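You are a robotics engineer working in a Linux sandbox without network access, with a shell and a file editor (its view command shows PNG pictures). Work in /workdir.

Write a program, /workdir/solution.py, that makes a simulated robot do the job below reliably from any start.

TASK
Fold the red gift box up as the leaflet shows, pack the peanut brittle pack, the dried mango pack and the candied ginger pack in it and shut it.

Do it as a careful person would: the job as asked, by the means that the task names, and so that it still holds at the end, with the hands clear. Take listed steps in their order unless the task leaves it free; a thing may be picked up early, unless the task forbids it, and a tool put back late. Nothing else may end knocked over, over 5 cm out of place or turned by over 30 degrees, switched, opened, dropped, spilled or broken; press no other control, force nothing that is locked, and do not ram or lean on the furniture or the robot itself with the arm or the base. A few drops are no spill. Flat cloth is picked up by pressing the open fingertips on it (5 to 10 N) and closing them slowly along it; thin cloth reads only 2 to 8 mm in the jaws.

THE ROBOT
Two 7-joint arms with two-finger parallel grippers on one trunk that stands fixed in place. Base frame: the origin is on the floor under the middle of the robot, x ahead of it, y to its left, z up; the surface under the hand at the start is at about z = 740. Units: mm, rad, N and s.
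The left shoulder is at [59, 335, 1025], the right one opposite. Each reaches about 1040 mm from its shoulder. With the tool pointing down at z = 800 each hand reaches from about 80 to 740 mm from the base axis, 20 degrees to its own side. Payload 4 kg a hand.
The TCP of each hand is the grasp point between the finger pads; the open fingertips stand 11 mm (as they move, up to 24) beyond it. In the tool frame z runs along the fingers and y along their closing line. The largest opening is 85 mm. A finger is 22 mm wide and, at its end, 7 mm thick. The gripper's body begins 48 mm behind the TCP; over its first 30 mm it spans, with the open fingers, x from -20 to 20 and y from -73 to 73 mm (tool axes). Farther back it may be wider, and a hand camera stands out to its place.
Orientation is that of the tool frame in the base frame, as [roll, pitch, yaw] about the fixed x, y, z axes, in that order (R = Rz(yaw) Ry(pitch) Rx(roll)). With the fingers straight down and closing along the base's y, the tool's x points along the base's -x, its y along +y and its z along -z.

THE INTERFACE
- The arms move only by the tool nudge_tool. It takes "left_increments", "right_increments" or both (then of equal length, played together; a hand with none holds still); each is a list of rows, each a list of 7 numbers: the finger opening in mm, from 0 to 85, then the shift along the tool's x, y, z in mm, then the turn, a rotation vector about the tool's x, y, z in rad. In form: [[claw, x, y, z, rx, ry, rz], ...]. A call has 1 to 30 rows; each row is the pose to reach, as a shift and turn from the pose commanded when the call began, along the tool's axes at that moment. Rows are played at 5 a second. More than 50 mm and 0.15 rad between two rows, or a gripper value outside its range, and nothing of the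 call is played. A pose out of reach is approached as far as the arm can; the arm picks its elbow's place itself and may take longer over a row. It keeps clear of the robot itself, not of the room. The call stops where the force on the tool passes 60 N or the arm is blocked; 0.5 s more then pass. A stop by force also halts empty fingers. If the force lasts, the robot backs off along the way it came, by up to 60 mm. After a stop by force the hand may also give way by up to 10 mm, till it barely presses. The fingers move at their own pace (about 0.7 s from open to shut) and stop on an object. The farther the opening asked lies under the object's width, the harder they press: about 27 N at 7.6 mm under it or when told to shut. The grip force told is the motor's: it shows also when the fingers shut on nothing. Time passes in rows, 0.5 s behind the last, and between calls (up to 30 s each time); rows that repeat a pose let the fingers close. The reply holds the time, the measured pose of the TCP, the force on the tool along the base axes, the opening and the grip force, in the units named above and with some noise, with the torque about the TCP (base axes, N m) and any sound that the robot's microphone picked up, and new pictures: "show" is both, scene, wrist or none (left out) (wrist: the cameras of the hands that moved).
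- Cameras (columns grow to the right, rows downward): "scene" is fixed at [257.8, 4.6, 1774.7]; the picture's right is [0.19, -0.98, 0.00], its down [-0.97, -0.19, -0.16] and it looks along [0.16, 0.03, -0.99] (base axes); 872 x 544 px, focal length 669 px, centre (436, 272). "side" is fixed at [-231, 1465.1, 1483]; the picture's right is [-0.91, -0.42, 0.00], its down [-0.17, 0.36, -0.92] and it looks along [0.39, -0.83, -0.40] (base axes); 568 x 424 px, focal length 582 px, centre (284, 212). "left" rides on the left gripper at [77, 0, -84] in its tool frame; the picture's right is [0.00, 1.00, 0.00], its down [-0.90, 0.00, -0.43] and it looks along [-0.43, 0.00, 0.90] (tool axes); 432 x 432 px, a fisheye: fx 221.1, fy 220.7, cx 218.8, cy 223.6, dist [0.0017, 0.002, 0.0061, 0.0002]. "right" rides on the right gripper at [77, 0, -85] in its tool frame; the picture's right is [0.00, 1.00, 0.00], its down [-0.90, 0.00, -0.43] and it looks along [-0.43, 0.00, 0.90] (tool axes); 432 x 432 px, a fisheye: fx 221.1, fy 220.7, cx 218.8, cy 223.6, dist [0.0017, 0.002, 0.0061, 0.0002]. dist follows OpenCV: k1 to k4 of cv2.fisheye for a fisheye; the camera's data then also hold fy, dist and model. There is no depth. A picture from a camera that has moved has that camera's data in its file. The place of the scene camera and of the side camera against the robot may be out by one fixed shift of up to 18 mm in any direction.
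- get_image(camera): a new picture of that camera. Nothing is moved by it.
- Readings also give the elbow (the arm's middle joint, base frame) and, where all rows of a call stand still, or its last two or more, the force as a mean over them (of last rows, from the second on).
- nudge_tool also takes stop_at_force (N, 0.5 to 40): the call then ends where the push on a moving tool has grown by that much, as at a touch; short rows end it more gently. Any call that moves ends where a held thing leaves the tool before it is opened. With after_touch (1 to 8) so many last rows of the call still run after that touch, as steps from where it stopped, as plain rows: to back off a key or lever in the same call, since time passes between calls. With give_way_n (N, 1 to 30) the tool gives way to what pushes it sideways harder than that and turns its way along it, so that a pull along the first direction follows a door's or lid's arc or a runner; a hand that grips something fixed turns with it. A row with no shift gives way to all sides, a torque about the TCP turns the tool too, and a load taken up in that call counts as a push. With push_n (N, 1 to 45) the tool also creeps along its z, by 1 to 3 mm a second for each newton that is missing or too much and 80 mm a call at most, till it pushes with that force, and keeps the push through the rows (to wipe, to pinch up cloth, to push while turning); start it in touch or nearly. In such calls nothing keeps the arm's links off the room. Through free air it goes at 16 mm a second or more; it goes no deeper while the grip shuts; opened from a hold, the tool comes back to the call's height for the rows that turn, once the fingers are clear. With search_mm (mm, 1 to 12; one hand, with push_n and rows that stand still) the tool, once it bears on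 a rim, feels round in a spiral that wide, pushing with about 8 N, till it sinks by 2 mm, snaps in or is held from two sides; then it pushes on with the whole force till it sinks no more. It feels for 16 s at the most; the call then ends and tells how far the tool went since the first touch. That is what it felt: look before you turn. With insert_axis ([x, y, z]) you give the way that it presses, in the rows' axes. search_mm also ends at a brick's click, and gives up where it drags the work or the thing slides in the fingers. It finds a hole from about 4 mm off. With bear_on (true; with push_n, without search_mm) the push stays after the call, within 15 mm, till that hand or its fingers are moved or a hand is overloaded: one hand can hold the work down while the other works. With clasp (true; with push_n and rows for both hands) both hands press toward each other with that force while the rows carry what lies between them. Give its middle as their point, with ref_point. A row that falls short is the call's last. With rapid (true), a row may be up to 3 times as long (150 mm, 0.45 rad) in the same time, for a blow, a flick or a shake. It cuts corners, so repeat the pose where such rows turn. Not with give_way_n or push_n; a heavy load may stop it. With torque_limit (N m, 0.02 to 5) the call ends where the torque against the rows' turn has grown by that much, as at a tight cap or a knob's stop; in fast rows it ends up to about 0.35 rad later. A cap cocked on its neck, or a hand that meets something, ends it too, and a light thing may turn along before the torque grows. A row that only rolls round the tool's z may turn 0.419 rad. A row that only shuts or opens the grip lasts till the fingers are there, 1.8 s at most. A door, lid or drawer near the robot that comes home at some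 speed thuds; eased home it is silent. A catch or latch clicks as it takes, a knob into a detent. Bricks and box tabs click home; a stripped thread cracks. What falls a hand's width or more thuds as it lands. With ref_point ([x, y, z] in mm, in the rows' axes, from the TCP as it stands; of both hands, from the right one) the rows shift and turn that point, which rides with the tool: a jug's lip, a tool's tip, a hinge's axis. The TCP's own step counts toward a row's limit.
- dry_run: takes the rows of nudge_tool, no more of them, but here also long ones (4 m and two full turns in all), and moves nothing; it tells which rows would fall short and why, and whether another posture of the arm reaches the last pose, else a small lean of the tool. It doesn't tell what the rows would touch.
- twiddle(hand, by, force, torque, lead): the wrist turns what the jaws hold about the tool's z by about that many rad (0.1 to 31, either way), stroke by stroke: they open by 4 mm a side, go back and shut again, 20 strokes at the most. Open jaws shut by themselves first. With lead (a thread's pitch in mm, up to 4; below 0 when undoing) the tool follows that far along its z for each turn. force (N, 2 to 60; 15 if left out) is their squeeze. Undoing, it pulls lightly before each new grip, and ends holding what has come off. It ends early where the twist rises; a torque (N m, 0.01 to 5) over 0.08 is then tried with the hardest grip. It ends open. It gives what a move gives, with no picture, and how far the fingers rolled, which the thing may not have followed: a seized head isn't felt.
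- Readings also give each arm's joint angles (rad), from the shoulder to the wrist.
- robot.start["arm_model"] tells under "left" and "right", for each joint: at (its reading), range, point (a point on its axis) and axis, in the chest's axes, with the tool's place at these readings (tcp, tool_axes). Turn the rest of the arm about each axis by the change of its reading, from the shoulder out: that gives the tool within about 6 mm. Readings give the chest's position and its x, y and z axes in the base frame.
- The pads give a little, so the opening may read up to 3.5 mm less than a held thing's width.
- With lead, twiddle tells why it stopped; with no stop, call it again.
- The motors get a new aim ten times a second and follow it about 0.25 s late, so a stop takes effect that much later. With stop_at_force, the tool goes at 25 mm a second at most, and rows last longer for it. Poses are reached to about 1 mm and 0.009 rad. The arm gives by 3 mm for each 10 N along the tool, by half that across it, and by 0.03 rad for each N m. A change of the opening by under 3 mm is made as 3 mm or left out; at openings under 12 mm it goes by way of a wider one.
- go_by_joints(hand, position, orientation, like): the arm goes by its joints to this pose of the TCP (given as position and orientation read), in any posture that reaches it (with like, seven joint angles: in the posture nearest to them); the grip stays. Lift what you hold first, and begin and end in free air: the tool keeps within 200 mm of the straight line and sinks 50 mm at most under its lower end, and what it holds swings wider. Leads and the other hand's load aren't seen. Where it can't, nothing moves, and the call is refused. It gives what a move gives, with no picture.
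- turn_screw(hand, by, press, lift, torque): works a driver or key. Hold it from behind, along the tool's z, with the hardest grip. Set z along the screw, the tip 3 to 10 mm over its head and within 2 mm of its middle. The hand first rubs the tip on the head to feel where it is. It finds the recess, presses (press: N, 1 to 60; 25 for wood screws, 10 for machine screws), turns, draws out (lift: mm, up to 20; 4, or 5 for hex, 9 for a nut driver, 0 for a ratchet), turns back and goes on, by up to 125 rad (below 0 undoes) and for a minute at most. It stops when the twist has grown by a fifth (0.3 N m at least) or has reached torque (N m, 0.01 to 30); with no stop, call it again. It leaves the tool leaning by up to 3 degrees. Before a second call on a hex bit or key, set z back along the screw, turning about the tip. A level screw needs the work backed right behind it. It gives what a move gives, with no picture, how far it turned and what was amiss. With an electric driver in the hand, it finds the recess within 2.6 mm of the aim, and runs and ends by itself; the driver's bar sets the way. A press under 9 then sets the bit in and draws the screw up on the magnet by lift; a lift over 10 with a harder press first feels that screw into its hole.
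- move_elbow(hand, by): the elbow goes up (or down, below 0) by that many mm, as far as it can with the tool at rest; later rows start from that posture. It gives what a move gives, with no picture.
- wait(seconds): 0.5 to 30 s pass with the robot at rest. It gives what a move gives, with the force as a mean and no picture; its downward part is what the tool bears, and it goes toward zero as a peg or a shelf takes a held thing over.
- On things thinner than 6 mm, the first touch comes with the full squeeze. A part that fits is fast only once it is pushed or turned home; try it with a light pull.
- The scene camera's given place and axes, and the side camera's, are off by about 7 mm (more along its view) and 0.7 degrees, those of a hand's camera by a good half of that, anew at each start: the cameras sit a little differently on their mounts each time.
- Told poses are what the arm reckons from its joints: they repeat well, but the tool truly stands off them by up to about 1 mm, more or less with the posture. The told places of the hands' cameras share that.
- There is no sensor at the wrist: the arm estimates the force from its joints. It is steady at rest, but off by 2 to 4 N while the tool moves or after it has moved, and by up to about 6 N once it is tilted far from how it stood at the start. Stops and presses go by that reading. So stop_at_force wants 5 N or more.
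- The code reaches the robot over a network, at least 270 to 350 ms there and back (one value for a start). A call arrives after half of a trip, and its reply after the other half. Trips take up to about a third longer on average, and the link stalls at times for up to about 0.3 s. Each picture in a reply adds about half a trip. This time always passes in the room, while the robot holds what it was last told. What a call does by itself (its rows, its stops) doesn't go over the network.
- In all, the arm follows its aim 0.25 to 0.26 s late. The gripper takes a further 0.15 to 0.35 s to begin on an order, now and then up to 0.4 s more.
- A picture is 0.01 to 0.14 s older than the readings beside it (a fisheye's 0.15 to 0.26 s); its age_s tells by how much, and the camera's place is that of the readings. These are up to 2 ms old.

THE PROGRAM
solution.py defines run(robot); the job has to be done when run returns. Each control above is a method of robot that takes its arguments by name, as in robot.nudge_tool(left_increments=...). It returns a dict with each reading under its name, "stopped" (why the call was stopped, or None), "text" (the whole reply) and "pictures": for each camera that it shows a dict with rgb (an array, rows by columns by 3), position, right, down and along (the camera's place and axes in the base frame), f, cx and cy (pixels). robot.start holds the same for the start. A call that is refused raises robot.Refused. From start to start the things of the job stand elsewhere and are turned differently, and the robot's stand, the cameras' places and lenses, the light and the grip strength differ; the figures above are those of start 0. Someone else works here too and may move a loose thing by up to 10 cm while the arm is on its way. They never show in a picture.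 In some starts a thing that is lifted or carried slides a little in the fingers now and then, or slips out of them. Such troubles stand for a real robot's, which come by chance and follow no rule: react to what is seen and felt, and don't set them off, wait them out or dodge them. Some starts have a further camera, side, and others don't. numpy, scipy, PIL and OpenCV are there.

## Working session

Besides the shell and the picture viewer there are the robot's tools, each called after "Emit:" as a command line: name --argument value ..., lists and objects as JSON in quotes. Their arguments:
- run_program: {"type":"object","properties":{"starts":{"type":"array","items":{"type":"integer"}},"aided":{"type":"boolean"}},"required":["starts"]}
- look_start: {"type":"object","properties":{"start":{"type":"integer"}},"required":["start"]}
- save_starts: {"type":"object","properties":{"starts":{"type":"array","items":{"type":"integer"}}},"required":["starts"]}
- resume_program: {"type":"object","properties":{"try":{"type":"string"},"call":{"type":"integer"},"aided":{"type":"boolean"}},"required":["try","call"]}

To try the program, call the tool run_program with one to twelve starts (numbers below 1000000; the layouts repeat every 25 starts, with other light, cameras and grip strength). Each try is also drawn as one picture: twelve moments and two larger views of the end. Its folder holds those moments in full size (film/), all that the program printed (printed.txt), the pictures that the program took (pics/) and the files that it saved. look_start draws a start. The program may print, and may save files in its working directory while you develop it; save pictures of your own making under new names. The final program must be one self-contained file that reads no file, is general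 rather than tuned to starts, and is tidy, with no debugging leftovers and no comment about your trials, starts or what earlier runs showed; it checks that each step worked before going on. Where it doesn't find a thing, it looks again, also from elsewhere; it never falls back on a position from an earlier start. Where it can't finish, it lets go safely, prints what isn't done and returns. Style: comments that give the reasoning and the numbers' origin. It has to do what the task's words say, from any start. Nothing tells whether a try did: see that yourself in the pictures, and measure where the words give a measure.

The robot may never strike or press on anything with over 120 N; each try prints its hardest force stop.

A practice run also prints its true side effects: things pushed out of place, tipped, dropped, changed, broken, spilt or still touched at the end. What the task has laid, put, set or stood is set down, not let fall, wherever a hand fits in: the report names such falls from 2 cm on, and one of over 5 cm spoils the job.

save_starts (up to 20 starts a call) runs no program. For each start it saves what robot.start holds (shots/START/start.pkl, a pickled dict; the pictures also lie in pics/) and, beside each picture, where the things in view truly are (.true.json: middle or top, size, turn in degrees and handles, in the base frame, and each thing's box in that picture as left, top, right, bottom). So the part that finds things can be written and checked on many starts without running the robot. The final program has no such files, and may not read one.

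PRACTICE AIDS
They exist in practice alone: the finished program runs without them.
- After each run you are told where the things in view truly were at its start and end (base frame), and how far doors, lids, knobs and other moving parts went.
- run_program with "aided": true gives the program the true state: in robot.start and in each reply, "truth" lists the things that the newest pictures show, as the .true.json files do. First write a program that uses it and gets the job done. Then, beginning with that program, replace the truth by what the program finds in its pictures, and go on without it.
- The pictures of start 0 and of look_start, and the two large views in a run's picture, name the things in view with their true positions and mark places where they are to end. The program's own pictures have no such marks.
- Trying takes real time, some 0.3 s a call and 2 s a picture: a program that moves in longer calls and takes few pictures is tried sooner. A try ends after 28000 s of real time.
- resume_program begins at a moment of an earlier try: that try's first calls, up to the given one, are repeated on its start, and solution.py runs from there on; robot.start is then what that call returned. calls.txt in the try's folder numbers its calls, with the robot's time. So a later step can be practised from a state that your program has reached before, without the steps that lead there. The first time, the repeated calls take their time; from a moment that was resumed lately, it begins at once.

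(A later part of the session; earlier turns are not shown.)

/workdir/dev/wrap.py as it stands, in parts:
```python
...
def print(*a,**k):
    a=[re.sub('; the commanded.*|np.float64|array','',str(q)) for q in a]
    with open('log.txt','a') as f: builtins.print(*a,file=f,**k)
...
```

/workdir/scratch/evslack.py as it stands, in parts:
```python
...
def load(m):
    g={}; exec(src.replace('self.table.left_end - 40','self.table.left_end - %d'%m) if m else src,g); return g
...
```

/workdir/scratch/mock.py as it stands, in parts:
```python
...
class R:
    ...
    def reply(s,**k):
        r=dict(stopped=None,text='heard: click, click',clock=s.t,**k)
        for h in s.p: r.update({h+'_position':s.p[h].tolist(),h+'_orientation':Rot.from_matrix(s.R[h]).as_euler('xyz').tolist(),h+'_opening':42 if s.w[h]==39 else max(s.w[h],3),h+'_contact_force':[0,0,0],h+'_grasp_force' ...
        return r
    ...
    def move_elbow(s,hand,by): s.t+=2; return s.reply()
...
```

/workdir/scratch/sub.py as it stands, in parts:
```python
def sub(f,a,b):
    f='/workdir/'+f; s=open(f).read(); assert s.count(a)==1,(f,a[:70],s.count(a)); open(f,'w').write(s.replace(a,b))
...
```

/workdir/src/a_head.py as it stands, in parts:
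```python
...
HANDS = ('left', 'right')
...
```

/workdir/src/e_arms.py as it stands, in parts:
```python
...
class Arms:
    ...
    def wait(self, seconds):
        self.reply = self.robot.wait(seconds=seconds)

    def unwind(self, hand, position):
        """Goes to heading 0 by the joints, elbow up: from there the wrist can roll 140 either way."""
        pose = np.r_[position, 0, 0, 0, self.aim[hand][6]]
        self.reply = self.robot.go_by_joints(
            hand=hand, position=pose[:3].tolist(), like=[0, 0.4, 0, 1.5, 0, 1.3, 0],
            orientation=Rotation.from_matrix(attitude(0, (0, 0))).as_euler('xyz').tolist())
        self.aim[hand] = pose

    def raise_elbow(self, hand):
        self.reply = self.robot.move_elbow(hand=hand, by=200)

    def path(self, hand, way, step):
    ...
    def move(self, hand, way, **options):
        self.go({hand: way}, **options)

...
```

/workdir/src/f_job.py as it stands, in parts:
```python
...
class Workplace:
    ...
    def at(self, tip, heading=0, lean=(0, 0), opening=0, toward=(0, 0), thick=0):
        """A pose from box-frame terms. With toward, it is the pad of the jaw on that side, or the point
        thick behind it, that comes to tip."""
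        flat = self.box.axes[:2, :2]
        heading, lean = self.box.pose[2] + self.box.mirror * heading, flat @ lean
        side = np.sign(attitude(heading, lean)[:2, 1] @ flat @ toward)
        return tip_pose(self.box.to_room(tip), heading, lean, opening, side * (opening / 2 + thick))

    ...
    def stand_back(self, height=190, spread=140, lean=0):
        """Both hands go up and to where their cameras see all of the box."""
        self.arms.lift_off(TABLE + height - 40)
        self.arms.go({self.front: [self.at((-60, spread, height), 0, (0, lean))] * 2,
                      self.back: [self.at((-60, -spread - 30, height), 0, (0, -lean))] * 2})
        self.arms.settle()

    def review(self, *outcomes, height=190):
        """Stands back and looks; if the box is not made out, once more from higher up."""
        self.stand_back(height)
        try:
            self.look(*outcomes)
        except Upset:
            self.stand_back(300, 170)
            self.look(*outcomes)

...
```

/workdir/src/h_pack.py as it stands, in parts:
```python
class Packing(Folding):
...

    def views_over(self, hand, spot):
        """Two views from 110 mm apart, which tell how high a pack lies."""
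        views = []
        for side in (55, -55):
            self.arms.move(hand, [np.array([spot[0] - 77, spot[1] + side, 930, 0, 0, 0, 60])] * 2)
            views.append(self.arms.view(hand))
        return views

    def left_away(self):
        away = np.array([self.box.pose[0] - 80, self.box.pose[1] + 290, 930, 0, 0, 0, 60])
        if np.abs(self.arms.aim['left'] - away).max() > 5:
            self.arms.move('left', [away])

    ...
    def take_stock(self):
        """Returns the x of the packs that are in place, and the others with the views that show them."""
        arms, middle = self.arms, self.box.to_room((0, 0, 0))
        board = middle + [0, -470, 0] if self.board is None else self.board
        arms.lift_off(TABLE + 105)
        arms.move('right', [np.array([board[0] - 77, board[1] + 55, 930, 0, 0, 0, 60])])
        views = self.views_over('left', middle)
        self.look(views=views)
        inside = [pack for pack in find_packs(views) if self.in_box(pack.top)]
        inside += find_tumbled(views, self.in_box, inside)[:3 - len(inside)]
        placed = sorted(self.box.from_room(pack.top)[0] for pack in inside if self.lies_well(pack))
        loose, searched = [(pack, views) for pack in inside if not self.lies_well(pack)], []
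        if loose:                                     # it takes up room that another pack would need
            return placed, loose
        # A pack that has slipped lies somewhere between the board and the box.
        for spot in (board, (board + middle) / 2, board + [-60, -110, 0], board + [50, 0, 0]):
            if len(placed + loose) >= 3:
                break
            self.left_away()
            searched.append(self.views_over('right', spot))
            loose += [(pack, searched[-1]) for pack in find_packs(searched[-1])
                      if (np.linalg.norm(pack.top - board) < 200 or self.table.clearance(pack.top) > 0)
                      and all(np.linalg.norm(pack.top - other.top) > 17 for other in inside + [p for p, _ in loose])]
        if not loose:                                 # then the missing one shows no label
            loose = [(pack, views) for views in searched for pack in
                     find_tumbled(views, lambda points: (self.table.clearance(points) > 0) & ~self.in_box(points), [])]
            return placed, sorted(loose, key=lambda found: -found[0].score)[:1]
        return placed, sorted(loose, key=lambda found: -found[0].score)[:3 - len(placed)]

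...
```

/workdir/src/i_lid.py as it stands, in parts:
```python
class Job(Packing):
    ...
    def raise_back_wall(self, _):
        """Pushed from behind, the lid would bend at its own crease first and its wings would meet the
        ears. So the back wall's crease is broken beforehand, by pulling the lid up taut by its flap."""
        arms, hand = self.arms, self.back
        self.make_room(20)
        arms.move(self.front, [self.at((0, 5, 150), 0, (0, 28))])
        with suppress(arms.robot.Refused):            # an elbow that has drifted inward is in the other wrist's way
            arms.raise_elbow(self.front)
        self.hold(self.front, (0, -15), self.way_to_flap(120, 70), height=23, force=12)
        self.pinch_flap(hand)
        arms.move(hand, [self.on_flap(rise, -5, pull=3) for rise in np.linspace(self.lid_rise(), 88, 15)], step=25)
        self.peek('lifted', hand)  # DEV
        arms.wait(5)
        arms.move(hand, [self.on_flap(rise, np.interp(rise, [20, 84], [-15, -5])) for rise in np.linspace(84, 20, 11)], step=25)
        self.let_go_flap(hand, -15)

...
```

Emit:
resume_program --try "044_start18" --call 255 --aided true

```text
start 18: the program ran to its end; ended at 657 s after 79 calls; force stops 0; side effects: none; picture: runs/045_start18/film.png
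truly, at the start (base frame, mm): red gift box middle [389.0, 187.0, 741.0], turned -179.0 degrees; peanut brittle pack middle [263.0, -282.0, 758.0], turned -107.0 degrees; red gift box inside top [389.0, 186.0, 743.0], turned -179.0 degrees; dried mango pack middle [337.0, -305.0, 758.0], turned -107.0 degrees; candied ginger pack middle [412.0, -327.0, 758.0], turned -107.0 degrees; yellow t-shirt middle [691.0, -417.0, 772.0], its own corners (two of the hem, then the upper outer ends) [[589.0, -444.0, 742.0], [678.0, -458.0, 741.0], [764.0, -489.0, 743.0], [653.0, -323.0, 741.0]], the middle of its top edge [787.0, -383.0, 749.0], 23% lying open; sweets board middle [337.0, -305.0, 744.0], turned -107.0 degrees; gift box leaflet middle [668.0, 91.0, 873.0], turned -85.0 degrees; red gift box back wall middle [390.0, 89.0, 741.0], turned to -0.0 degrees (shut 90.0, open 0.0); red gift box left side middle [505.0, 188.0, 741.0], turned to 0.0 degrees (shut 90.0, open 0.0); red gift box left back ear middle [505.0, 91.0, 741.0], turned to 0.0 degrees (shut 90.0, open 0.0); red gift box lid middle [391.0, -4.0, 741.0], turned to -0.0 degrees (shut 90.0, open 0.0); red gift box front wall middle [388.0, 286.0, 741.0], turned to -0.0 degrees (shut 90.0, open 0.0); red gift box left lid wing middle [496.0, -6.0, 741.0], turned to 0.0 degrees (shut 90.0, open 0.0); red gift box left front ear middle [504.0, 288.0, 741.0], turned to -0.0 degrees (shut 90.0, open 0.0); red gift box right side middle [273.0, 186.0, 741.0], turned to 0.0 degrees (shut 90.0, open 0.0)
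truly, at the end (base frame, mm): red gift box middle [374.0, 132.0, 741.0], turned 172.0 degrees; peanut brittle pack middle [420.0, 119.0, 753.0], turned 81.0 degrees; red gift box inside top [373.0, 131.0, 743.0], turned 172.0 degrees; dried mango pack middle [378.0, 123.0, 753.0], turned -99.0 degrees; candied ginger pack middle [316.0, 133.0, 753.0], turned -97.0 degrees; red gift box right back ear middle [299.0, 68.0, 766.0], turned to 82.6 degrees (shut 90.0, open 0.0); red gift box right side middle [283.0, 146.0, 766.0], turned to 89.3 degrees (shut 90.0, open 0.0); red gift box back wall middle [359.0, 35.0, 741.0], turned to 0.0 degrees (shut 90.0, open 0.0); red gift box wall top middle [384.0, 203.0, 790.0], turned to 89.2 degrees (shut 90.0, open 0.0); sweets board middle [339.0, -305.0, 744.0], turned -107.0 degrees; red gift box left back ear middle [427.0, 49.0, 766.0], turned to 81.5 degrees (shut 90.0, open 0.0); red gift box right lid wing middle [261.0, -48.0, 760.0], turned to 95.5 degrees (shut 90.0, open 0.0); red gift box right front ear middle [322.0, 211.0, 766.0], turned to 89.6 degrees (shut 90.0, open 0.0); red gift box lid flap middle [335.0, -131.0, 760.0], turned to 72.7 degrees (shut 90.0, open 0.0); red gift box inner wall middle [383.0, 199.0, 766.0], turned to 90.0 degrees (shut 90.0, open 0.0); red gift box front wall middle [384.0, 206.0, 766.0], turned to 89.4 degrees (shut 90.0, open 0.0)
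truly, parts that move: red gift box back wall turns from 90 (shut) to 0 (open) degrees: -0 at the start, -0.9 to 0.9 on the way, 0 at the end; red gift box left side turns from 90 (shut) to 0 (open) degrees: 0 at the start, 0 to 160 on the way, 89.3 at the end; red gift box left back ear turns from 90 (shut) to 0 (open) degrees: 0 at the start, -75.7 to 146.8 on the way, 81.5 at the end; red gift box lid turns from 90 (shut) to 0 (open) degrees: -0 at the start, -0 to 0.1 on the way, 0 at the end; red gift box front wall turns from 90 (shut) to 0 (open) degrees: -0 at the start, -0.1 to 90.6 on the way, 89.4 at the end; red gift box left lid wing turns from 90 (shut) to 0 (open) degrees: 0 at the start, 0 to 165.9 on the way, 96.2 at the end; red gift box left front ear turns from 90 (shut) to 0 (open) degrees: -0 at the start, -75.8 to 148.2 on the way, 89.6 at the end; red gift box right side turns from 90 (shut) to 0 (open) degrees: 0 at the start, 0 to 160.1 on the way, 89.3 at the end
```

```bash
cd /workdir && cat runs/045_start18/joints.txt | sed "s/[][(),']//g" | cut -c1-190
```

```text
256 take_stock l 332 276 954 1.6 0.2 1.6 2.2 -0.2 1.0 0.3 73 248 1437 r 261 -248 930 0.9 -0.1 0.5 2.3 0.1 0.9 -0.4 48 -355 1445
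257 views_over l 296 186 930 1.8 0.3 1.6 2.2 -0.4 1.0 0.0 39 187 1420 r 261 -248 930 0.9 -0.1 0.5 2.3 0.1 0.9 -0.4 48 -355 1445
259 views_over l 295 77 930 1.8 0.5 1.4 2.0 -0.6 1.1 -0.1 22 121 1388 r 261 -248 930 0.9 -0.1 0.5 2.3 0.1 0.9 -0.4 48 -355 1445
261 left_away l 292 422 929 1.6 -0.0 2.1 2.3 0.0 0.9 0.4 75 328 1446 r 261 -248 930 0.9 -0.1 0.5 2.3 0.1 0.9 -0.4 48 -355 1445
262 views_over l 292 422 930 1.6 -0.0 2.1 2.3 0.0 0.9 0.4 75 327 1446 r 260 -248 930 0.9 -0.1 0.5 2.3 0.1 0.9 -0.5 47 -356 1445
264 views_over l 292 422 930 1.6 -0.0 2.1 2.3 0.0 0.9 0.4 75 327 1446 r 259 -359 930 0.8 -0.2 0.8 2.4 0.2 0.9 -0.1 18 -382 1440
266 pick l 292 422 930 1.6 -0.0 2.1 2.3 0.0 0.9 0.4 75 326 1446 r 264 -275 842 1.0 0.4 0.5 2.3 0.1 0.7 0.7 157 -192 1410
268 pick l 292 422 930 1.6 -0.0 2.1 2.3 0.0 0.9 0.4 75 326 1446 r 264 -275 797 0.9 0.5 0.4 2.4 0.1 0.5 0.7 195 -154 1382
269 pick l 292 422 930 1.6 -0.0 2.1 2.3 0.0 0.9 0.4 75 326 1446 r 264 -275 772 0.9 0.6 0.4 2.4 0.1 0.4 0.7 218 -135 1362
270 pick l 292 422 930 1.6 -0.0 2.1 2.3 0.0 0.9 0.4 75 327 1446 r 265 -274 775 0.9 0.6 0.4 2.4 0.1 0.5 0.7 215 -137 1365
271 carry l 292 422 930 1.6 -0.0 2.1 2.3 0.0 0.9 0.4 75 327 1446 r 265 -274 828 1.0 0.5 0.5 2.4 0.1 0.7 0.7 167 -178 1402
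272 carry l 292 422 930 1.6 -0.0 2.1 2.3 0.0 0.9 0.4 75 327 1446 r 365 -35 829 0.9 0.7 0.6 1.8 -0.8 1.1 -0.5 228 -107 1340
273 carry l 292 422 930 1.6 -0.0 2.1 2.3 0.0 0.9 0.4 75 327 1446 r 415 112 828 1.3 0.8 0.8 1.8 -1.3 0.7 -1.5 140 -43 1322
276 carry l 292 422 930 1.6 -0.0 2.1 2.3 0.0 0.9 0.4 75 327 1446 r 416 111 828 1.3 0.8 0.8 1.8 -1.2 0.7 -1.5 141 -43 1321
277 carry l 292 422 930 1.6 -0.0 2.1 2.3 0.0 0.9 0.4 75 326 1446 r 416 110 772 1.3 0.9 0.7 1.9 -1.4 0.6 -1.3 167 -25 1294
278 carry l 292 422 930 1.6 -0.0 2.1 2.3 0.0 0.9 0.4 75 326 1446 r 407 88 831 1.3 0.7 0.8 1.9 -1.3 0.7 -1.4 140 -57 1335
279 lift_off l 292 422 930 1.6 -0.0 2.1 2.3 0.0 0.9 0.4 75 327 1446 r 408 88 845 1.3 0.7 0.8 1.9 -1.2 0.7 -1.5 135 -63 1341
280 take_stock l 292 422 930 1.6 -0.0 2.1 2.3 0.0 0.9 0.4 75 327 1446 r 261 -249 929 1.4 -0.1 0.9 2.4 0.1 0.9 -0.6 60 -381 1443
281 views_over l 296 187 929 1.8 0.3 1.6 2.2 -0.4 0.9 -0.0 41 197 1424 r 261 -249 929 1.4 -0.1 0.9 2.4 0.1 0.9 -0.6 60 -380 1443
283 views_over l 296 77 930 1.8 0.5 1.4 2.0 -0.6 1.1 -0.2 25 126 1391 r 261 -249 929 1.4 -0.1 0.9 2.4 0.1 0.9 -0.6 60 -380 1443
285 left_away l 292 423 930 1.6 -0.0 2.1 2.3 0.0 0.9 0.4 75 330 1446 r 261 -248 929 1.4 -0.1 0.9 2.4 0.1 0.9 -0.6 60 -380 1443
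286 views_over l 293 423 930 1.6 -0.0 2.1 2.3 0.0 0.9 0.4 75 328 1446 r 260 -249 930 1.4 -0.1 0.9 2.4 0.1 0.9 -0.6 60 -382 1442
288 views_over l 293 422 930 1.6 -0.0 2.1 2.3 0.0 0.9 0.4 75 328 1446 r 260 -359 930 1.3 -0.4 1.1 2.4 0.4 0.9 -0.4 27 -467 1421
290 pick l 293 422 930 1.6 -0.0 2.1 2.3 0.0 0.9 0.4 75 328 1446 r 337 -304 841 0.9 0.5 1.1 2.4 -0.7 0.7 -1.1 186 -181 1398
292 pick l 293 422 930 1.6 -0.0 2.1 2.3 0.0 0.9 0.4 75 328 1446 r 336 -304 795 0.8 0.6 0.9 2.4 -0.9 0.6 -0.9 236 -175 1374
293 pick l 293 422 930 1.6 -0.0 2.1 2.3 0.0 0.9 0.4 75 328 1446 r 336 -304 770 0.7 0.6 0.8 2.4 -1.1 0.5 -0.8 265 -180 1360
294 pick l 293 422 930 1.6 -0.0 2.1 2.3 0.0 0.9 0.4 75 328 1446 r 336 -304 773 0.7 0.6 0.8 2.4 -1.1 0.5 -0.8 262 -180 1362
295 carry l 293 422 930 1.6 -0.0 2.1 2.3 0.0 0.9 0.4 75 328 1446 r 337 -303 829 0.9 0.5 1.0 2.4 -0.8 0.6 -1.1 198 -179 1392
296 carry l 293 423 930 1.6 -0.0 2.1 2.3 0.0 0.9 0.4 75 328 1446 r 358 129 828 1.5 0.9 1.0 1.5 -0.8 1.2 -2.1 95 13 1267
299 carry l 293 422 930 1.6 -0.0 2.1 2.3 0.0 0.9 0.4 75 328 1446 r 358 127 828 1.5 0.9 1.0 1.5 -0.8 1.2 -2.1 95 12 1268
300 carry l 293 422 930 1.6 -0.0 2.1 2.3 0.0 0.9 0.4 75 328 1446 r 358 127 771 1.5 1.0 0.9 1.5 -0.9 1.0 -2.1 105 29 1240
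301 carry l 293 423 930 1.6 -0.0 2.1 2.3 0.0 0.9 0.4 75 328 1446 r 358 127 837 1.5 0.9 0.9 1.5 -0.8 1.2 -2.1 96 7 1275
302 lift_off l 293 422 930 1.6 -0.0 2.1 2.3 0.0 0.9 0.4 75 328 1446 r 358 128 845 1.5 0.9 1.0 1.4 -0.8 1.2 -2.1 93 6 1275
303 take_stock l 293 422 930 1.6 -0.0 2.1 2.3 0.0 0.9 0.4 75 328 1446 r 260 -249 929 1.4 -0.1 1.0 2.4 0.1 0.9 -0.6 60 -383 1442
304 views_over l 295 187 929 1.8 0.3 1.5 2.2 -0.4 0.9 -0.1 44 205 1426 r 260 -249 929 1.4 -0.1 1.0 2.4 0.1 0.9 -0.6 60 -380 1443
306 views_over l 295 77 930 1.8 0.5 1.3 2.0 -0.5 1.1 -0.2 28 132 1395 r 260 -249 929 1.4 -0.1 1.0 2.4 0.1 0.9 -0.6 60 -381 1443
308 left_away l 292 422 929 1.7 -0.0 2.1 2.3 0.0 0.9 0.4 75 329 1446 r 260 -249 929 1.4 -0.1 1.0 2.4 0.1 0.9 -0.6 60 -381 1443
309 views_over l 292 422 930 1.7 -0.0 2.1 2.3 0.0 0.9 0.4 75 327 1446 r 260 -249 929 1.4 -0.1 1.0 2.4 0.1 0.9 -0.6 60 -380 1443
311 views_over l 292 422 930 1.7 -0.0 2.1 2.3 0.0 0.9 0.4 75 327 1446 r 260 -358 930 1.2 -0.3 1.1 2.4 0.4 0.9 -0.4 26 -459 1424
313 make_place l 318 132 798 3.1 -0.7 2.2 2.2 0.8 0.7 -2.8 338 337 1341 r 260 -359 930 1.2 -0.3 1.1 2.4 0.4 0.9 -0.4 26 -459 1424
314 make_place l 318 133 774 3.1 -0.8 2.2 2.2 0.9 0.7 -2.9 366 340 1314 r 260 -359 930 1.2 -0.3 1.1 2.4 0.4 0.9 -0.4 26 -459 1424
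315 make_place l 338 130 874 2.9 -0.7 2.0 2.0 0.7 1.0 -2.7 314 382 1356 r 260 -359 930 1.2 -0.3 1.1 2.4 0.4 0.9 -0.4 26 -459 1424
316 left_away l 292 423 930 1.7 -1.1 1.1 2.3 0.9 1.6 -1.0 129 693 1227 r 260 -359 930 1.2 -0.3 1.1 2.4 0.4 0.9 -0.4 26 -459 1424
317 pick l 292 422 930 1.7 -1.1 1.1 2.3 0.9 1.6 -1.0 131 691 1229 r 414 -326 837 0.8 0.7 1.3 2.1 -0.9 1.0 -0.9 261 -119 1329
319 pick l 292 422 930 1.7 -1.1 1.1 2.3 0.9 1.6 -1.0 131 691 1229 r 413 -326 792 0.8 0.8 1.1 2.2 -1.0 0.9 -0.8 292 -120 1307
320 pick l 292 422 930 1.7 -1.1 1.1 2.3 0.9 1.6 -1.0 131 691 1229 r 414 -326 768 0.7 0.9 1.1 2.2 -1.1 0.8 -0.7 309 -119 1290
321 pick l 292 422 930 1.7 -1.1 1.1 2.3 0.9 1.6 -1.0 131 691 1229 r 414 -326 770 0.7 0.9 1.1 2.2 -1.1 0.8 -0.7 307 -119 1292
322 carry l 292 422 930 1.7 -1.1 1.1 2.3 0.9 1.6 -1.0 131 691 1229 r 414 -326 829 0.8 0.8 1.2 2.1 -0.9 0.9 -0.9 266 -122 1328
323 carry l 292 422 930 1.7 -1.1 1.1 2.3 0.9 1.6 -1.0 131 691 1229 r 320 134 832 1.5 1.0 1.1 1.4 -1.0 1.4 -2.0 104 29 1241
326 carry l 292 422 930 1.7 -1.1 1.1 2.3 0.9 1.6 -1.0 131 691 1229 r 322 134 832 1.5 1.0 1.1 1.4 -1.0 1.4 -2.0 105 29 1241
327 carry l 292 422 930 1.7 -1.1 1.1 2.3 0.9 1.6 -1.0 131 691 1229 r 321 134 775 1.5 1.1 1.0 1.4 -1.1 1.4 -2.0 111 45 1209
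328 carry l 292 422 930 1.7 -1.1 1.1 2.3 0.9 1.6 -1.0 131 691 1229 r 335 133 839 1.4 1.0 1.1 1.4 -1.0 1.5 -2.0 115 28 1239
329 lift_off l 292 422 930 1.7 -1.1 1.1 2.3 0.9 1.6 -1.0 131 691 1229 r 334 133 845 1.4 1.0 1.1 1.4 -1.0 1.5 -2.0 114 27 1242
330 take_stock l 292 422 930 1.7 -1.1 1.1 2.3 0.9 1.6 -1.0 131 691 1229 r 260 -248 929 1.7 -0.2 1.1 2.4 0.3 0.9 -0.7 79 -416 1436
331 views_over l 296 186 930 2.5 -0.7 1.4 2.2 0.8 1.2 -1.5 287 483 1344 r 260 -249 929 1.7 -0.2 1.1 2.4 0.3 0.9 -0.7 79 -414 1437
333 views_over l 296 77 930 2.9 -0.7 1.6 2.0 0.8 1.2 -1.6 325 370 1349 r 260 -248 929 1.7 -0.2 1.1 2.4 0.3 0.9 -0.7 79 -413 1437
```

```bash
cd /workdir && cat > scratch/swing.py <<'E'
import pickle,glob,re,sys,ast
import numpy as np
from scipy.spatial.transform import Rotation as R
from scipy.optimize import least_squares
M=pickle.load(open(glob.glob('shots/18/start.pkl')[0],'rb'))['arm_model']
def fk(h,q):
    m=M[h]; p=np.array(m['tcp']); A=np.array(m['tool_axes']).T
    for k in range(6,-1,-1):
        r=R.from_rotvec(np.array(m['axis'][k])*(q[k]-m['at'][k])).as_matrix(); c=np.array(m['point'][k])
        p=c+r@(p-c); A=r@A
    return p+[0,0,1024.8],A
like=np.array([0,.4,0,1.5,0,1.3,0]); A0=np.diag([1.,-1,-1])
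def ik(h,p):
    def res(q):
        P,A=fk(h,q); return np.r_[P-p,300*R.from_matrix(A0.T@A).as_rotvec(),q-like]
    return least_squares(res,like).x
if __name__=='__main__':
  seen=set()
  for l in open(sys.argv[1]):
    if not re.search(sys.argv[2],l): continue
    for g in re.findall(r"\('[lr]'.*?\)",l):
        h,p,q,e=ast.literal_eval(g); h={'l':'left','r':'right'}[h]
        if (h,tuple(q)) in seen: continue
        seen.add((h,tuple(q))); q=np.array(q); P,_=fk(h,q); t=ik(h,P)
        W=np.array([fk(h,q+(t-q)*s)[0]-P for s in np.linspace(0,1,21)])
        print(l.split()[:2],h,p,q,'->',t.round(1),'swing',W.min(0).round(),W.max(0).round())
E
python3 scratch/swing.py runs/045_start18/joints.txt 'take_stock|views_over' | cut -c1-210; python3 - <<'E'
import json,glob
S={}
for f in glob.glob('/workdir/shots/*/pics/000_scene.true.json'):
    d=json.load(open(f)); n=int(f.split('/')[3])
    for t in (d if isinstance(d,list) else d.get('things',d)):
        if 'gift box ' in t['name'] and 'leaflet' not in t['name']: continue
        if t['name'] in('red gift box','sweets board') or t['name'].endswith('pack'): continue
        c=t.get('centre') or t.get('top'); 
        if c and c[2]>775: S.setdefault(t['name'],[]).append((n,[round(v) for v in c]))
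for k,v in S.items(): print(k,sorted(v)[:30])
E
```

```text
['256', 'take_stock'] left [332, 276, 954] [ 1.6  0.2  1.6  2.2 -0.2  1.   0.3] -> [ 0.1  0.  -0.1  2.2  0.   0.9 -0.2] swing [ -5.   0. -16.] [0. 3. 0.]
['256', 'take_stock'] right [261, -248, 930] [ 0.9 -0.1  0.5  2.3  0.1  0.9 -0.4] -> [ 0.1 -0.  -0.2  2.3 -0.   0.9 -0.3] swing [ 0. -2.  0.] [1. 0. 1.]
['257', 'views_over'] left [296, 186, 930] [ 1.8  0.3  1.6  2.2 -0.4  1.   0. ] -> [ 0.3  0.1 -0.2  2.2  0.   0.9 -0.6] swing [-12.   0. -25.] [ 0. 11.  0.]
['259', 'views_over'] left [295, 77, 930] [ 1.8  0.5  1.4  2.  -0.6  1.1 -0.1] -> [ 0.7  0.3 -0.2  1.9  0.1  1.  -0.9] swing [-15.   0. -36.] [ 0. 24.  0.]
['262', 'views_over'] left [292, 422, 930] [ 1.6 -0.   2.1  2.3  0.   0.9  0.4] -> [-0.2 -0.   0.2  2.3  0.   0.8  0.4] swing [ 0. -0. -2.] [3. 3. 0.]
['262', 'views_over'] right [260, -248, 930] [ 0.9 -0.1  0.5  2.3  0.1  0.9 -0.5] -> [ 0.1 -0.  -0.2  2.3 -0.   0.9 -0.3] swing [ 0. -2.  0.] [1. 0. 1.]
['264', 'views_over'] right [259, -359, 930] [ 0.8 -0.2  0.8  2.4  0.2  0.9 -0.1] -> [-0.1 -0.1  0.1  2.4  0.   0.9  0.1] swing [ 0. -2.  0.] [0. 0. 3.]
['280', 'take_stock'] right [261, -249, 929] [ 1.4 -0.1  0.9  2.4  0.1  0.9 -0.6] -> [ 0.1 -0.1 -0.3  2.4 -0.   0.8 -0.4] swing [ 0. -0.  0.] [1. 1. 3.]
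['281', 'views_over'] left [296, 187, 929] [ 1.8  0.3  1.6  2.2 -0.4  0.9 -0. ] -> [ 0.3  0.1 -0.2  2.1  0.   0.9 -0.5] swing [-11.   0. -26.] [0. 9. 0.]
['283', 'views_over'] left [296, 77, 930] [ 1.8  0.5  1.4  2.  -0.6  1.1 -0.2] -> [ 0.7  0.3 -0.2  1.9  0.1  1.  -0.9] swing [-15.   0. -36.] [ 0. 24.  0.]
['288', 'views_over'] right [260, -359, 930] [ 1.3 -0.4  1.1  2.4  0.4  0.9 -0.4] -> [-0.  -0.1  0.   2.3  0.   0.9  0. ] swing [ 0. -8.  0.] [ 2.  0. 20.]
['303', 'take_stock'] right [260, -249, 929] [ 1.4 -0.1  1.   2.4  0.1  0.9 -0.6] -> [ 0.1 -0.1 -0.2  2.4 -0.   0.8 -0.3] swing [ 0. -0.  0.] [2. 1. 3.]
['304', 'views_over'] left [295, 187, 929] [ 1.8  0.3  1.5  2.2 -0.4  0.9 -0.1] -> [ 0.4  0.1 -0.2  2.1  0.   0.9 -0.6] swing [-11.   0. -24.] [ 0. 10.  0.]
['306', 'views_over'] left [295, 77, 930] [ 1.8  0.5  1.3  2.  -0.5  1.1 -0.2] -> [ 0.7  0.2 -0.2  2.   0.1  0.9 -0.9] swing [-11.   0. -31.] [ 0. 23.  0.]
['309', 'views_over'] left [292, 422, 930] [ 1.7 -0.   2.1  2.3  0.   0.9  0.4] -> [-0.2 -0.   0.1  2.3  0.   0.8  0.3] swing [ 0. -0. -1.] [3. 3. 0.]
['311', 'views_over'] right [260, -358, 930] [ 1.2 -0.3  1.1  2.4  0.4  0.9 -0.4] -> [-0.1 -0.1  0.1  2.4  0.   0.9  0.2] swing [-1. -5.  0.] [ 0.  0. 13.]
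['330', 'take_stock'] left [292, 422, 930] [ 1.7 -1.1  1.1  2.3  0.9  1.6 -1. ] -> [-0.3  0.   0.2  2.3 -0.   0.8  0.5] swing [-45. -22.   0.] [ 0.  7. 83.]
['330', 'take_stock'] right [260, -248, 929] [ 1.7 -0.2  1.1  2.4  0.3  0.9 -0.7] -> [ 0.1 -0.1 -0.2  2.4 -0.   0.8 -0.3] swing [ 0. -3.  0.] [3. 0. 9.]
['331', 'views_over'] left [296, 186, 930] [ 2.5 -0.7  1.4  2.2  0.8  1.2 -1.5] -> [ 0.3  0.1 -0.2  2.1  0.   0.9 -0.5] swing [-2.  0.  0.] [ 6. 22. 93.]
['333', 'views_over'] left [296, 77, 930] [ 2.9 -0.7  1.6  2.   0.8  1.2 -1.6] -> [ 0.6  0.3 -0.2  1.9  0.1  1.  -0.8] swing [0. 0. 0.] [ 16.  26. 143.]
gift box leaflet [(0, [726, 165, 873]), (2, [674, 181, 873]), (4, [661, 122, 873]), (5, [749, 218, 873]), (8, [679, 132, 873]), (9, [660, 81, 873]), (10, [709, 102, 873]), (13, [759, -13, 873]), (18, [668, 91, 873]), (22, [709, 141, 873]), (23, [696, -33, 873]), (24, [718, 64, 873]), (25, [726, 165, 873]), (27, [674, 181, 873]), (29, [661, 122, 873])]
```

```bash
cd /workdir && cp -r src dev/src_044 && PYTHONPATH=scratch python3 - <<'E'
from sub import *
sub('src/e_arms.py','''    def raise_elbow(self, hand):
        self.reply = self.robot.move_elbow(hand=hand, by=200)
''','''    def untangle(self, hand, limit):
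        """Row by row the elbow wanders off, which shows in joint 3. It then is in the other arm's way, and
        if the upper arm passes through upright, joint 1 runs to its end. Unwinding on the spot cures both."""
        joints = self.reply[hand + '_joint angles']
        if abs(joints[2]) > limit or joints[1] < -0.3:
            with suppress(self.robot.Refused):
                self.unwind(hand, self.aim[hand][:3])
                self.wait(0.5)
''')
sub('src/i_lid.py','''        arms.move(self.front, [self.at((0, 5, 150), 0, (0, 28))])
        with suppress(arms.robot.Refused):            # an elbow that has drifted inward is in the other wrist's way
            arms.raise_elbow(self.front)
''','')
sub('src/f_job.py','''        self.stand_back(height)
        try:
''','''        self.stand_back(height)
        for hand in HANDS:
            self.arms.untangle(hand, 2.2)
        try:
''')
sub('src/h_pack.py','''    def views_over(self, hand, spot):
        """Two views from 110 mm apart, which tell how high a pack lies."""
        views = []
        for side in (55, -55):
            self.arms.move(hand, [np.array([spot[0] - 77, spot[1] + side, 930, 0, 0, 0, 60])] * 2)
''','''    def hover(self, hand, spot, side=55):
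        """The camera goes over spot and a little aside. That can be close to the shoulder, so the elbow is kept up."""
        self.arms.move(hand, [np.array([spot[0] - 77, spot[1] + side, 930, 0, 0, 0, 60])] * 2)
        self.arms.untangle(hand, 0.7)

    def views_over(self, hand, spot):
        """Two views from 110 mm apart, which tell how high a pack lies."""
        views = []
        for side in (55, -55):
            self.hover(hand, spot, side)
''')
sub('src/h_pack.py','''        arms.move('right', [np.array([board[0] - 77, board[1] + 55, 930, 0, 0, 0, 60])])
''','''        self.hover('right', board)
''')
sub('src/h_pack.py','np.array([self.box.pose[0] - 80, self.box.pose[1] + 290, 930','np.array([self.box.pose[0] - 20, self.box.pose[1] + 290, 930')
E
cat scratch/mock.py | head -60; scratch/build.sh dev none 044 pack
```

```text
"""kinematic stand-in: catches Python errors and row-limit violations"""
import sys,os,pickle,numpy as np
os.makedirs('/tmp/mock_start2',exist_ok=True); os.chdir('/tmp/mock_start2')
for f in ('log.txt','dbg.txt'):
    if os.path.exists(f): os.remove(f)
G={}; exec(compile(open('/workdir/solution.py').read().replace("RESUME=(","RESUME=None and ("),'solution.py','exec'),G); Rot=G['Rotation']
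S=int(sys.argv[1]) if len(sys.argv)>1 else 2
D=pickle.load(open(f'/workdir/runs/031_start{S}/data.pkl','rb')); pics=[d for d in D if d['cam']!='scene']
class R:
    class Refused(Exception): pass
    def __init__(s):
        s.p={'left':np.array([480,250,1020.]),'right':np.array([520,-140,1020.])}; s.R={h:G['attitude'](180,(0,0)) for h in s.p}; s.w={h:85 for h in s.p}; s.t=0; s.k=0; s.start=s.reply(); s.worst={}
    def reply(s,**k):
        r=dict(stopped=None,text='heard: click, click',clock=s.t,**k)
        for h in s.p: r.update({h+'_position':s.p[h].tolist(),h+'_orientation':Rot.from_matrix(s.R[h]).as_euler('xyz').tolist(),h+'_opening':42 if s.w[h]==39 else max(s.w[h],3),h+'_contact_force':[0,0,0],h+'_grasp_force':10})
        return r
    def nudge_tool(s,**k):
        n=[len(k[h+'_increments']) for h in s.p if h+'_increments' in k]; assert len(set(n))==1 and 1<=n[0]<=30,n
        for h in s.p:
            last=np.zeros(7); rows=k.get(h+'_increments')
            if not rows: continue
            for r in map(np.array,rows):
                assert 0<=r[0]<=85 and np.linalg.norm(r[1:4]-last[1:4])<=50 and (Rot.from_rotvec(last[4:]).inv()*Rot.from_rotvec(r[4:])).magnitude()<=0.15,(r,last); last=r
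                w=s.p[h]+s.R[h]@r[1:4]-309*(s.R[h]@Rot.from_rotvec(r[4:]).as_matrix())[:,2]; sp=G['spare_reach'](h,w)
                if sp<0:
                    f=sys._getframe(); st=[]
                    while f: st.append(f.f_code.co_name); f=f.f_back
                    key=(h,*[x for x in st if x not in("nudge_tool","g","go","move","step","act")][:3],tuple((w/100).round().astype(int).tolist())); s.worst[key]=min(s.worst.get(key,0),round(sp))
            s.p[h]=s.p[h]+s.R[h]@last[1:4]; s.R[h]=s.R[h]@Rot.from_rotvec(last[4:]).as_matrix(); s.w[h]=last[0]
        s.t+=n[0]/5+0.9; return s.reply()
    def go_by_joints(s,hand,position,orientation,like): s.p[hand]=np.array(position); s.R[hand]=Rot.from_euler('xyz',orientation).as_matrix(); s.t+=6; return s.reply()
    def move_elbow(s,hand,by): s.t+=2; return s.reply()
    def wait(s,seconds): s.t+=seconds; return s.reply()
    def get_image(s,camera): s.k+=1; s.t+=0.5; return s.reply(pictures={camera:pics[min(s.k-1,8)]['pic']})
def look(s,*o,views=None):
    if o: s.box.angles.update(o[0])
    return 0
G['_look']=look; G['Workplace'].lag=lambda s,h:np.array([0,0,9.])
if '_slide' not in G: G['Workplace'].look=look
W=G['Packing']; real=G['find_packs']; state=dict(done=0,k=0); over=W.views_over; carry=W.carry
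def views_over(s,h,spot): state['job']=s; state['h']=h; return over(s,h,spot)
def carry2(s,*a): carry(s,*a); state['done']+=1
def find(views):
    if 'job' not in state: return real(views)
    j=state['job']; P=G['Pack']; T=[t for t in pics[8]['truth'] if 'pack' in t['name']]
    out=[P(j.box.to_room((x,-4,23)),j.box.pose[2]+90) for x in ([],[46],[46,-14],[49,7,-53])[state['done']]] if state['h']=='left' else [P(np.add(t['centre'],[0,0,10]),t['yaw']) for t in T[state['done']:]]
    for p in out: p.score=0.9
    G['Pack'].fitted=lambda s,v:(setattr(s,'score',0.9),s)[1]
    return out
G['find_tumbled']=lambda *a:[]; W.views_over=views_over; W.carry=carry2; G['find_packs']=find
r=R(); G['run'](r)
if os.path.exists('log.txt'): print(''.join(l for l in open('log.txt') if not l.startswith((' c','slid','  TEXT','  .'))))
print('t',r.t,r.worst)
1506 solution.py
```

```bash
cd /workdir && sed -i "s/h+'_grasp_force':10})/h+'_grasp_force':10,h+'_joint angles':[0,.3,(s.k%7==0)*2.5,2,0,1,0],h+'_elbow':[0,0,0]})/" scratch/mock.py && for n in 2 20 13; do python3 scratch/mock.py $n 2>&1 | tail -5 | cut -c1-250; done
```

```text
placed [-53.   7.  49.]
DONE
end c422 t792 elbow (0, 'wait') end 785.0

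t 792.4999999999995 {}
placed [-53.   7.  49.]
DONE
end c424 t799 elbow (0, 'wait') end 686.0

t 798.8999999999995 {}
placed [-53.   7.  49.]
DONE
end c422 t783 elbow (0, 'wait') end 590.0

t 782.8999999999996 {}
```

Emit:
resume_program --try "044_start18" --call 255 --aided true

```text
start 18: the program ran to its end; ended at 839 s after 168 calls; force stops 0; side effects: none; picture: runs/046_start18/film.png
truly, at the start (base frame, mm): red gift box middle [389.0, 187.0, 741.0], turned -179.0 degrees; peanut brittle pack middle [263.0, -282.0, 758.0], turned -107.0 degrees; red gift box inside top [389.0, 186.0, 743.0], turned -179.0 degrees; dried mango pack middle [337.0, -305.0, 758.0], turned -107.0 degrees; candied ginger pack middle [412.0, -327.0, 758.0], turned -107.0 degrees; yellow t-shirt middle [691.0, -417.0, 772.0], its own corners (two of the hem, then the upper outer ends) [[589.0, -444.0, 742.0], [678.0, -458.0, 741.0], [764.0, -489.0, 743.0], [653.0, -323.0, 741.0]], the middle of its top edge [787.0, -383.0, 749.0], 23% lying open; sweets board middle [337.0, -305.0, 744.0], turned -107.0 degrees; gift box leaflet middle [668.0, 91.0, 873.0], turned -85.0 degrees; red gift box back wall middle [390.0, 89.0, 741.0], turned to -0.0 degrees (shut 90.0, open 0.0); red gift box left side middle [505.0, 188.0, 741.0], turned to 0.0 degrees (shut 90.0, open 0.0); red gift box left back ear middle [505.0, 91.0, 741.0], turned to 0.0 degrees (shut 90.0, open 0.0); red gift box lid middle [391.0, -4.0, 741.0], turned to -0.0 degrees (shut 90.0, open 0.0); red gift box front wall middle [388.0, 286.0, 741.0], turned to -0.0 degrees (shut 90.0, open 0.0); red gift box left lid wing middle [496.0, -6.0, 741.0], turned to 0.0 degrees (shut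 90.0, open 0.0); red gift box left front ear middle [504.0, 288.0, 741.0], turned to -0.0 degrees (shut 90.0, open 0.0); red gift box right side middle [273.0, 186.0, 741.0], turned to 0.0 degrees (shut 90.0, open 0.0)
truly, at the end (base frame, mm): red gift box middle [374.0, 133.0, 741.0], turned 172.0 degrees; peanut brittle pack middle [423.0, 121.0, 753.0], turned 81.0 degrees; red gift box inside top [374.0, 132.0, 743.0], turned 172.0 degrees; dried mango pack middle [380.0, 124.0, 753.0], turned -99.0 degrees; candied ginger pack middle [318.0, 134.0, 753.0], turned -97.0 degrees; red gift box wall top middle [384.0, 204.0, 790.0], turned to 88.7 degrees (shut 90.0, open 0.0); red gift box front wall middle [384.0, 207.0, 766.0], turned to 89.4 degrees (shut 90.0, open 0.0); red gift box inner wall middle [383.0, 200.0, 766.0], turned to 90.4 degrees (shut 90.0, open 0.0); red gift box lid flap middle [383.0, 195.0, 770.0], turned to 87.2 degrees (shut 90.0, open 0.0); red gift box right back ear middle [301.0, 72.0, 766.0], turned to 89.4 degrees (shut 90.0, open 0.0); red gift box back wall middle [364.0, 59.0, 766.0], turned to 87.4 degrees (shut 90.0, open 0.0); red gift box right side middle [283.0, 145.0, 766.0], turned to 89.5 degrees (shut 90.0, open 0.0); red gift box right lid wing middle [289.0, 141.0, 772.0], turned to 95.4 degrees (shut 90.0, open 0.0); red gift box left back ear middle [429.0, 54.0, 766.0], turned to 89.4 degrees (shut 90.0, open 0.0); red gift box lid middle [373.0, 126.0, 790.0], turned to 92.4 degrees (shut 90.0, open 0.0); red gift box left lid wing middle [458.0, 118.0, 772.0], turned to 96.1 degrees (shut 90.0, open 0.0)
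truly, parts that move: red gift box back wall turns from 90 (shut) to 0 (open) degrees: -0 at the start, -0 to 90.5 on the way, 87.4 at the end; red gift box left side turns from 90 (shut) to 0 (open) degrees: 0 at the start, 0 to 89.5 on the way, 89.5 at the end; red gift box left back ear turns from 90 (shut) to 0 (open) degrees: 0 at the start, 0 to 90 on the way, 89.4 at the end; red gift box lid turns from 90 (shut) to 0 (open) degrees: -0 at the start, -2.7 to 92.4 on the way, 92.4 at the end; red gift box front wall turns from 90 (shut) to 0 (open) degrees: -0 at the start, -0 to 89.4 on the way, 89.4 at the end; red gift box left lid wing turns from 90 (shut) to 0 (open) degrees: 0 at the start, 0 to 96.2 on the way, 96.1 at the end; red gift box left front ear turns from 90 (shut) to 0 (open) degrees: -0 at the start, -0 to 89.6 on the way, 89.6 at the end; red gift box right side turns from 90 (shut) to 0 (open) degrees: 0 at the start, 0 to 89.5 on the way, 89.5 at the end
```

```bash
cd /workdir && cat runs/046_start18/log.txt | cut -c1-200; cat runs/046_start18/joints.txt | sed "s/[][(),']//g" | grep -A1 -E "unwind|raise_back|refold|shut_lid" | cut -c1-150 | head -50
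```

```text
  STOP c299 carry 4 (right hand): the held thing left the tool
packing: stopped in row 4 (right hand): the held thing left the tool
  STOP c300 put_down 2 (right hand): the force on the tool changed by as much as 
placed [-55.2   8.4  51. ]
  . lifted c369 e [ 0.5 -1.4 -0.4] tilt 1 ('F', [0, -2, -14], [-1, 0, -1]) fl=-4 bw=84 Nbe=89 Fbe=89 L=5
 c376 t752 cost0.01 mv2 e1.1,-0.0,0.0 bw=21/24 fl=25/30
  . refolded c383 e [ 2.5 -3.2 -0.3] tilt 0 ('F', [-4, -2, 1], [-1, 0, 1]) fl=130 L=-1 bw=14 Nbe=82 Fbe=81
 c389 t780 cost0.01 mv4 e0.9,-0.4,-0.2 bw=14/17 fl=74/76
  . bw 48 c396 e [ 1.   0.4 -0. ] tilt 0 ('F', [-1, -2, -1], [0, 1, 1]) ('F', [2, 0, -3], [1, -1, 0]) fl=76 L=3
  . bw 76 c399 e [2.  0.3 0.4] tilt 0 ('F', [-3, -4, 1], [0, 1, 1]) ('F', [1, -1, -2], [1, -1, 0]) L=7 bw=81 Nbe=89
  . lid 66 c402 e [2.  0.2 0.6] tilt 0 ('F', [-3, -3, 1], [0, 1, 1]) ('F', [2, 0, 1], [0, 0, 0]) L=69 bw=90 Fbe=90
  . tucked c405 e [2.  0.2 0.6] tilt 0 ('F', [-1, 0, 0], [0, 2, 0]) ('F', [1, -1, 3], [1, -1, 1]) fl=102
  . lowered c408 e [2.  0.5 0.4] tilt 0 ('F', [-2, 4, -2], [0, 3, -1]) ('F', [-1, -7, 14], [1, -2, 6]) L=79
  . entered c411 e [2.  0.5 0.4] tilt 0 ('F', [-2, 0, 0], [0, 1, 0]) ('F', [1, 0, -1], [1, 0, 0]) fl=93 L=87
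  . home c414 e [1.7 0.2 0.3] tilt 0 ('F', [-1, -1, 0], [0, 1, 1]) ('F', [2, -2, 14], [1, 0, 8]) L=92 fl=88
 c420 t832 cost0.02 mv3 e-0.3,-0.8,0.1 bw=88/87 L=90/92 fl=91/87 Fbe=88/89 Nbe=88/89
 c423 t837 cost0.00 mv2 e1.6,-0.5,0.0 
DONE
end c423 t837 elbow (608.9, 'shut_lid') end 641.0
258 unwind l 297 188 930 0.1 0.1 -0.5 2.2 0.1 0.9 -0.6 105 331 1443 r 259 -248 930 0.9 -0.1 0.5 2.4 0.0 0.9 -0.4 47 -356 1445
259 wait l 297 188 930 0.1 0.1 -0.5 2.2 0.1 0.9 -0.6 105 331 1443 r 259 -248 930 0.9 -0.1 0.5 2.4 0.0 0.9 -0.4 47 -356 1445
--
267 unwind l 353 423 930 -0.4 0.2 -0.1 2.1 0.0 0.9 0.3 118 363 1440 r 260 -359 930 -0.5 -0.1 -0.3 2.4 -0.0 0.9 0.2 23 -318 1444
268 wait l 353 423 930 -0.4 0.2 -0.1 2.1 0.0 0.9 0.3 118 363 1440 r 260 -359 930 -0.5 -0.1 -0.3 2.4 -0.0 0.9 0.2 23 -318 1444
--
367 raise_back_wall l 372 130 787 -0.4 0.8 -0.8 2.2 0.2 0.3 -0.2 339 449 1316 r 361 50 967 1.0 0.4 0.1 1.6 -0.1 1.1 -0.9 166 -187 1406
370 wait l 373 130 787 -0.4 0.8 -0.8 2.2 0.1 0.2 -0.2 339 448 1317 r 361 50 968 1.0 0.4 0.1 1.6 -0.1 1.1 -0.9 166 -188 1406
371 raise_back_wall l 373 130 786 -0.4 0.8 -0.8 2.2 0.1 0.2 -0.2 340 448 1316 r 337 -123 847 0.4 0.3 -0.0 2.3 -0.6 0.4 -0.1 191 -277 1421
372 let_go_flap l 373 130 786 -0.4 0.8 -0.8 2.2 0.1 0.2 -0.2 340 448 1316 r 333 -142 886 0.4 0.2 0.0 2.3 -0.4 0.6 -0.2 146 -297 1435
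--
377 refold_flap l 337 -126 904 0.8 0.8 -0.6 1.2 0.5 1.4 -1.3 288 118 1307 r 400 -501 980 0.2 0.3 0.8 1.8 -0.2 1.1 0.7 183 -318 1427
380 pinch_flap l 338 -117 852 0.8 0.9 -0.6 1.3 0.6 1.3 -1.3 302 112 1292 r 400 -501 980 0.2 0.3 0.8 1.8 -0.2 1.1 0.7 183 -318 1427
381 refold_flap l 341 -90 810 -0.1 1.2 -0.9 2.1 0.8 -0.1 -0.9 439 385 1200 r 400 -500 980 0.2 0.3 0.8 1.8 -0.2 1.1 0.7 183 -318 1427
384 wait l 341 -90 809 -0.1 1.2 -0.9 2.1 0.8 -0.1 -0.9 438 384 1201 r 400 -500 980 0.2 0.3 0.8 1.8 -0.2 1.1 0.7 183 -318 1427
385 refold_flap l 337 -118 828 0.6 0.8 -0.7 1.5 0.6 0.9 -1.3 313 153 1311 r 400 -500 980 0.2 0.3 0.8 1.8 -0.2 1.1 0.7 183 -318 1427
386 let_go_flap l 338 -118 891 0.6 0.8 -0.7 1.4 0.5 1.1 -1.3 293 165 1333 r 400 -500 980 0.2 0.3 0.8 1.8 -0.2 1.1 0.7 183 -318 1427
--
390 shut_lid l 389 257 832 -0.9 0.9 -0.8 2.0 -0.1 0.7 0.5 251 601 1285 r 332 -164 862 0.0 0.3 -0.2 2.4 -0.8 0.4 1.9 181 -331 1428
393 shut_lid l 386 229 795 -0.9 1.0 -0.8 2.1 -0.1 0.6 0.5 286 600 1255 r 332 -164 862 0.0 0.3 -0.2 2.4 -0.8 0.4 1.9 181 -330 1428
394 shut_lid l 386 229 795 -0.9 1.0 -0.8 2.1 -0.1 0.6 0.5 286 600 1255 r 344 -81 883 -0.3 0.4 -0.7 2.4 -1.1 0.3 2.1 227 -388 1407
397 shut_lid l 386 229 795 -0.9 1.0 -0.8 2.1 -0.1 0.6 0.5 286 600 1255 r 358 25 886 -0.3 1.0 -1.3 2.3 -1.2 -0.4 2.2 383 -458 1262
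400 shut_lid l 386 229 795 -0.9 1.0 -0.8 2.1 -0.1 0.6 0.5 286 600 1255 r 367 93 831 -0.1 1.1 -1.2 2.1 -1.1 -0.5 2.1 426 -359 1230
403 shut_lid l 383 211 837 -0.8 0.9 -0.9 2.1 -0.2 0.6 0.4 270 579 1291 r 368 92 832 -0.1 1.1 -1.2 2.1 -1.2 -0.5 2.1 426 -360 1231
406 shut_lid l 384 217 813 -0.8 1.0 -0.8 2.1 -0.2 0.6 0.5 282 588 1273 r 368 96 824 -0.0 1.1 -1.2 2.1 -1.1 -0.5 2.1 432 -356 1220
409 shut_lid l 386 229 795 -0.9 1.0 -0.8 2.1 -0.1 0.6 0.5 285 602 1253 r 368 98 818 -0.0 1.1 -1.2 2.1 -1.1 -0.5 2.1 435 -354 1214
412 shut_lid l 385 229 795 -0.9 1.0 -0.8 2.1 -0.1 0.6 0.5 285 602 1253 r 374 141 812 0.2 1.0 -1.0 2.0 -1.4 -0.4 2.3 404 -276 1261
415 wait l 385 229 795 -0.9 1.0 -0.8 2.1 -0.1 0.6 0.5 285 602 1253 r 374 141 812 0.2 1.0 -1.0 2.0 -1.4 -0.4 2.3 404 -276 1261
416 shut_lid l 389 252 802 -0.9 1.0 -0.8 2.1 -0.1 0.6 0.5 270 609 1260 r 372 128 854 0.1 0.9 -1.1 2.0 -1.7 -0.4 2.5 387 -301 1289
417 lift_off l 387 252 980 -0.8 0.4 -0.9 1.9 -0.1 1.1 0.1 154 433 1422 r 372 128 980 -0.0 0.8 -1.4 1.8 -2.1 -0.7 2.9 368 -351 1311
```

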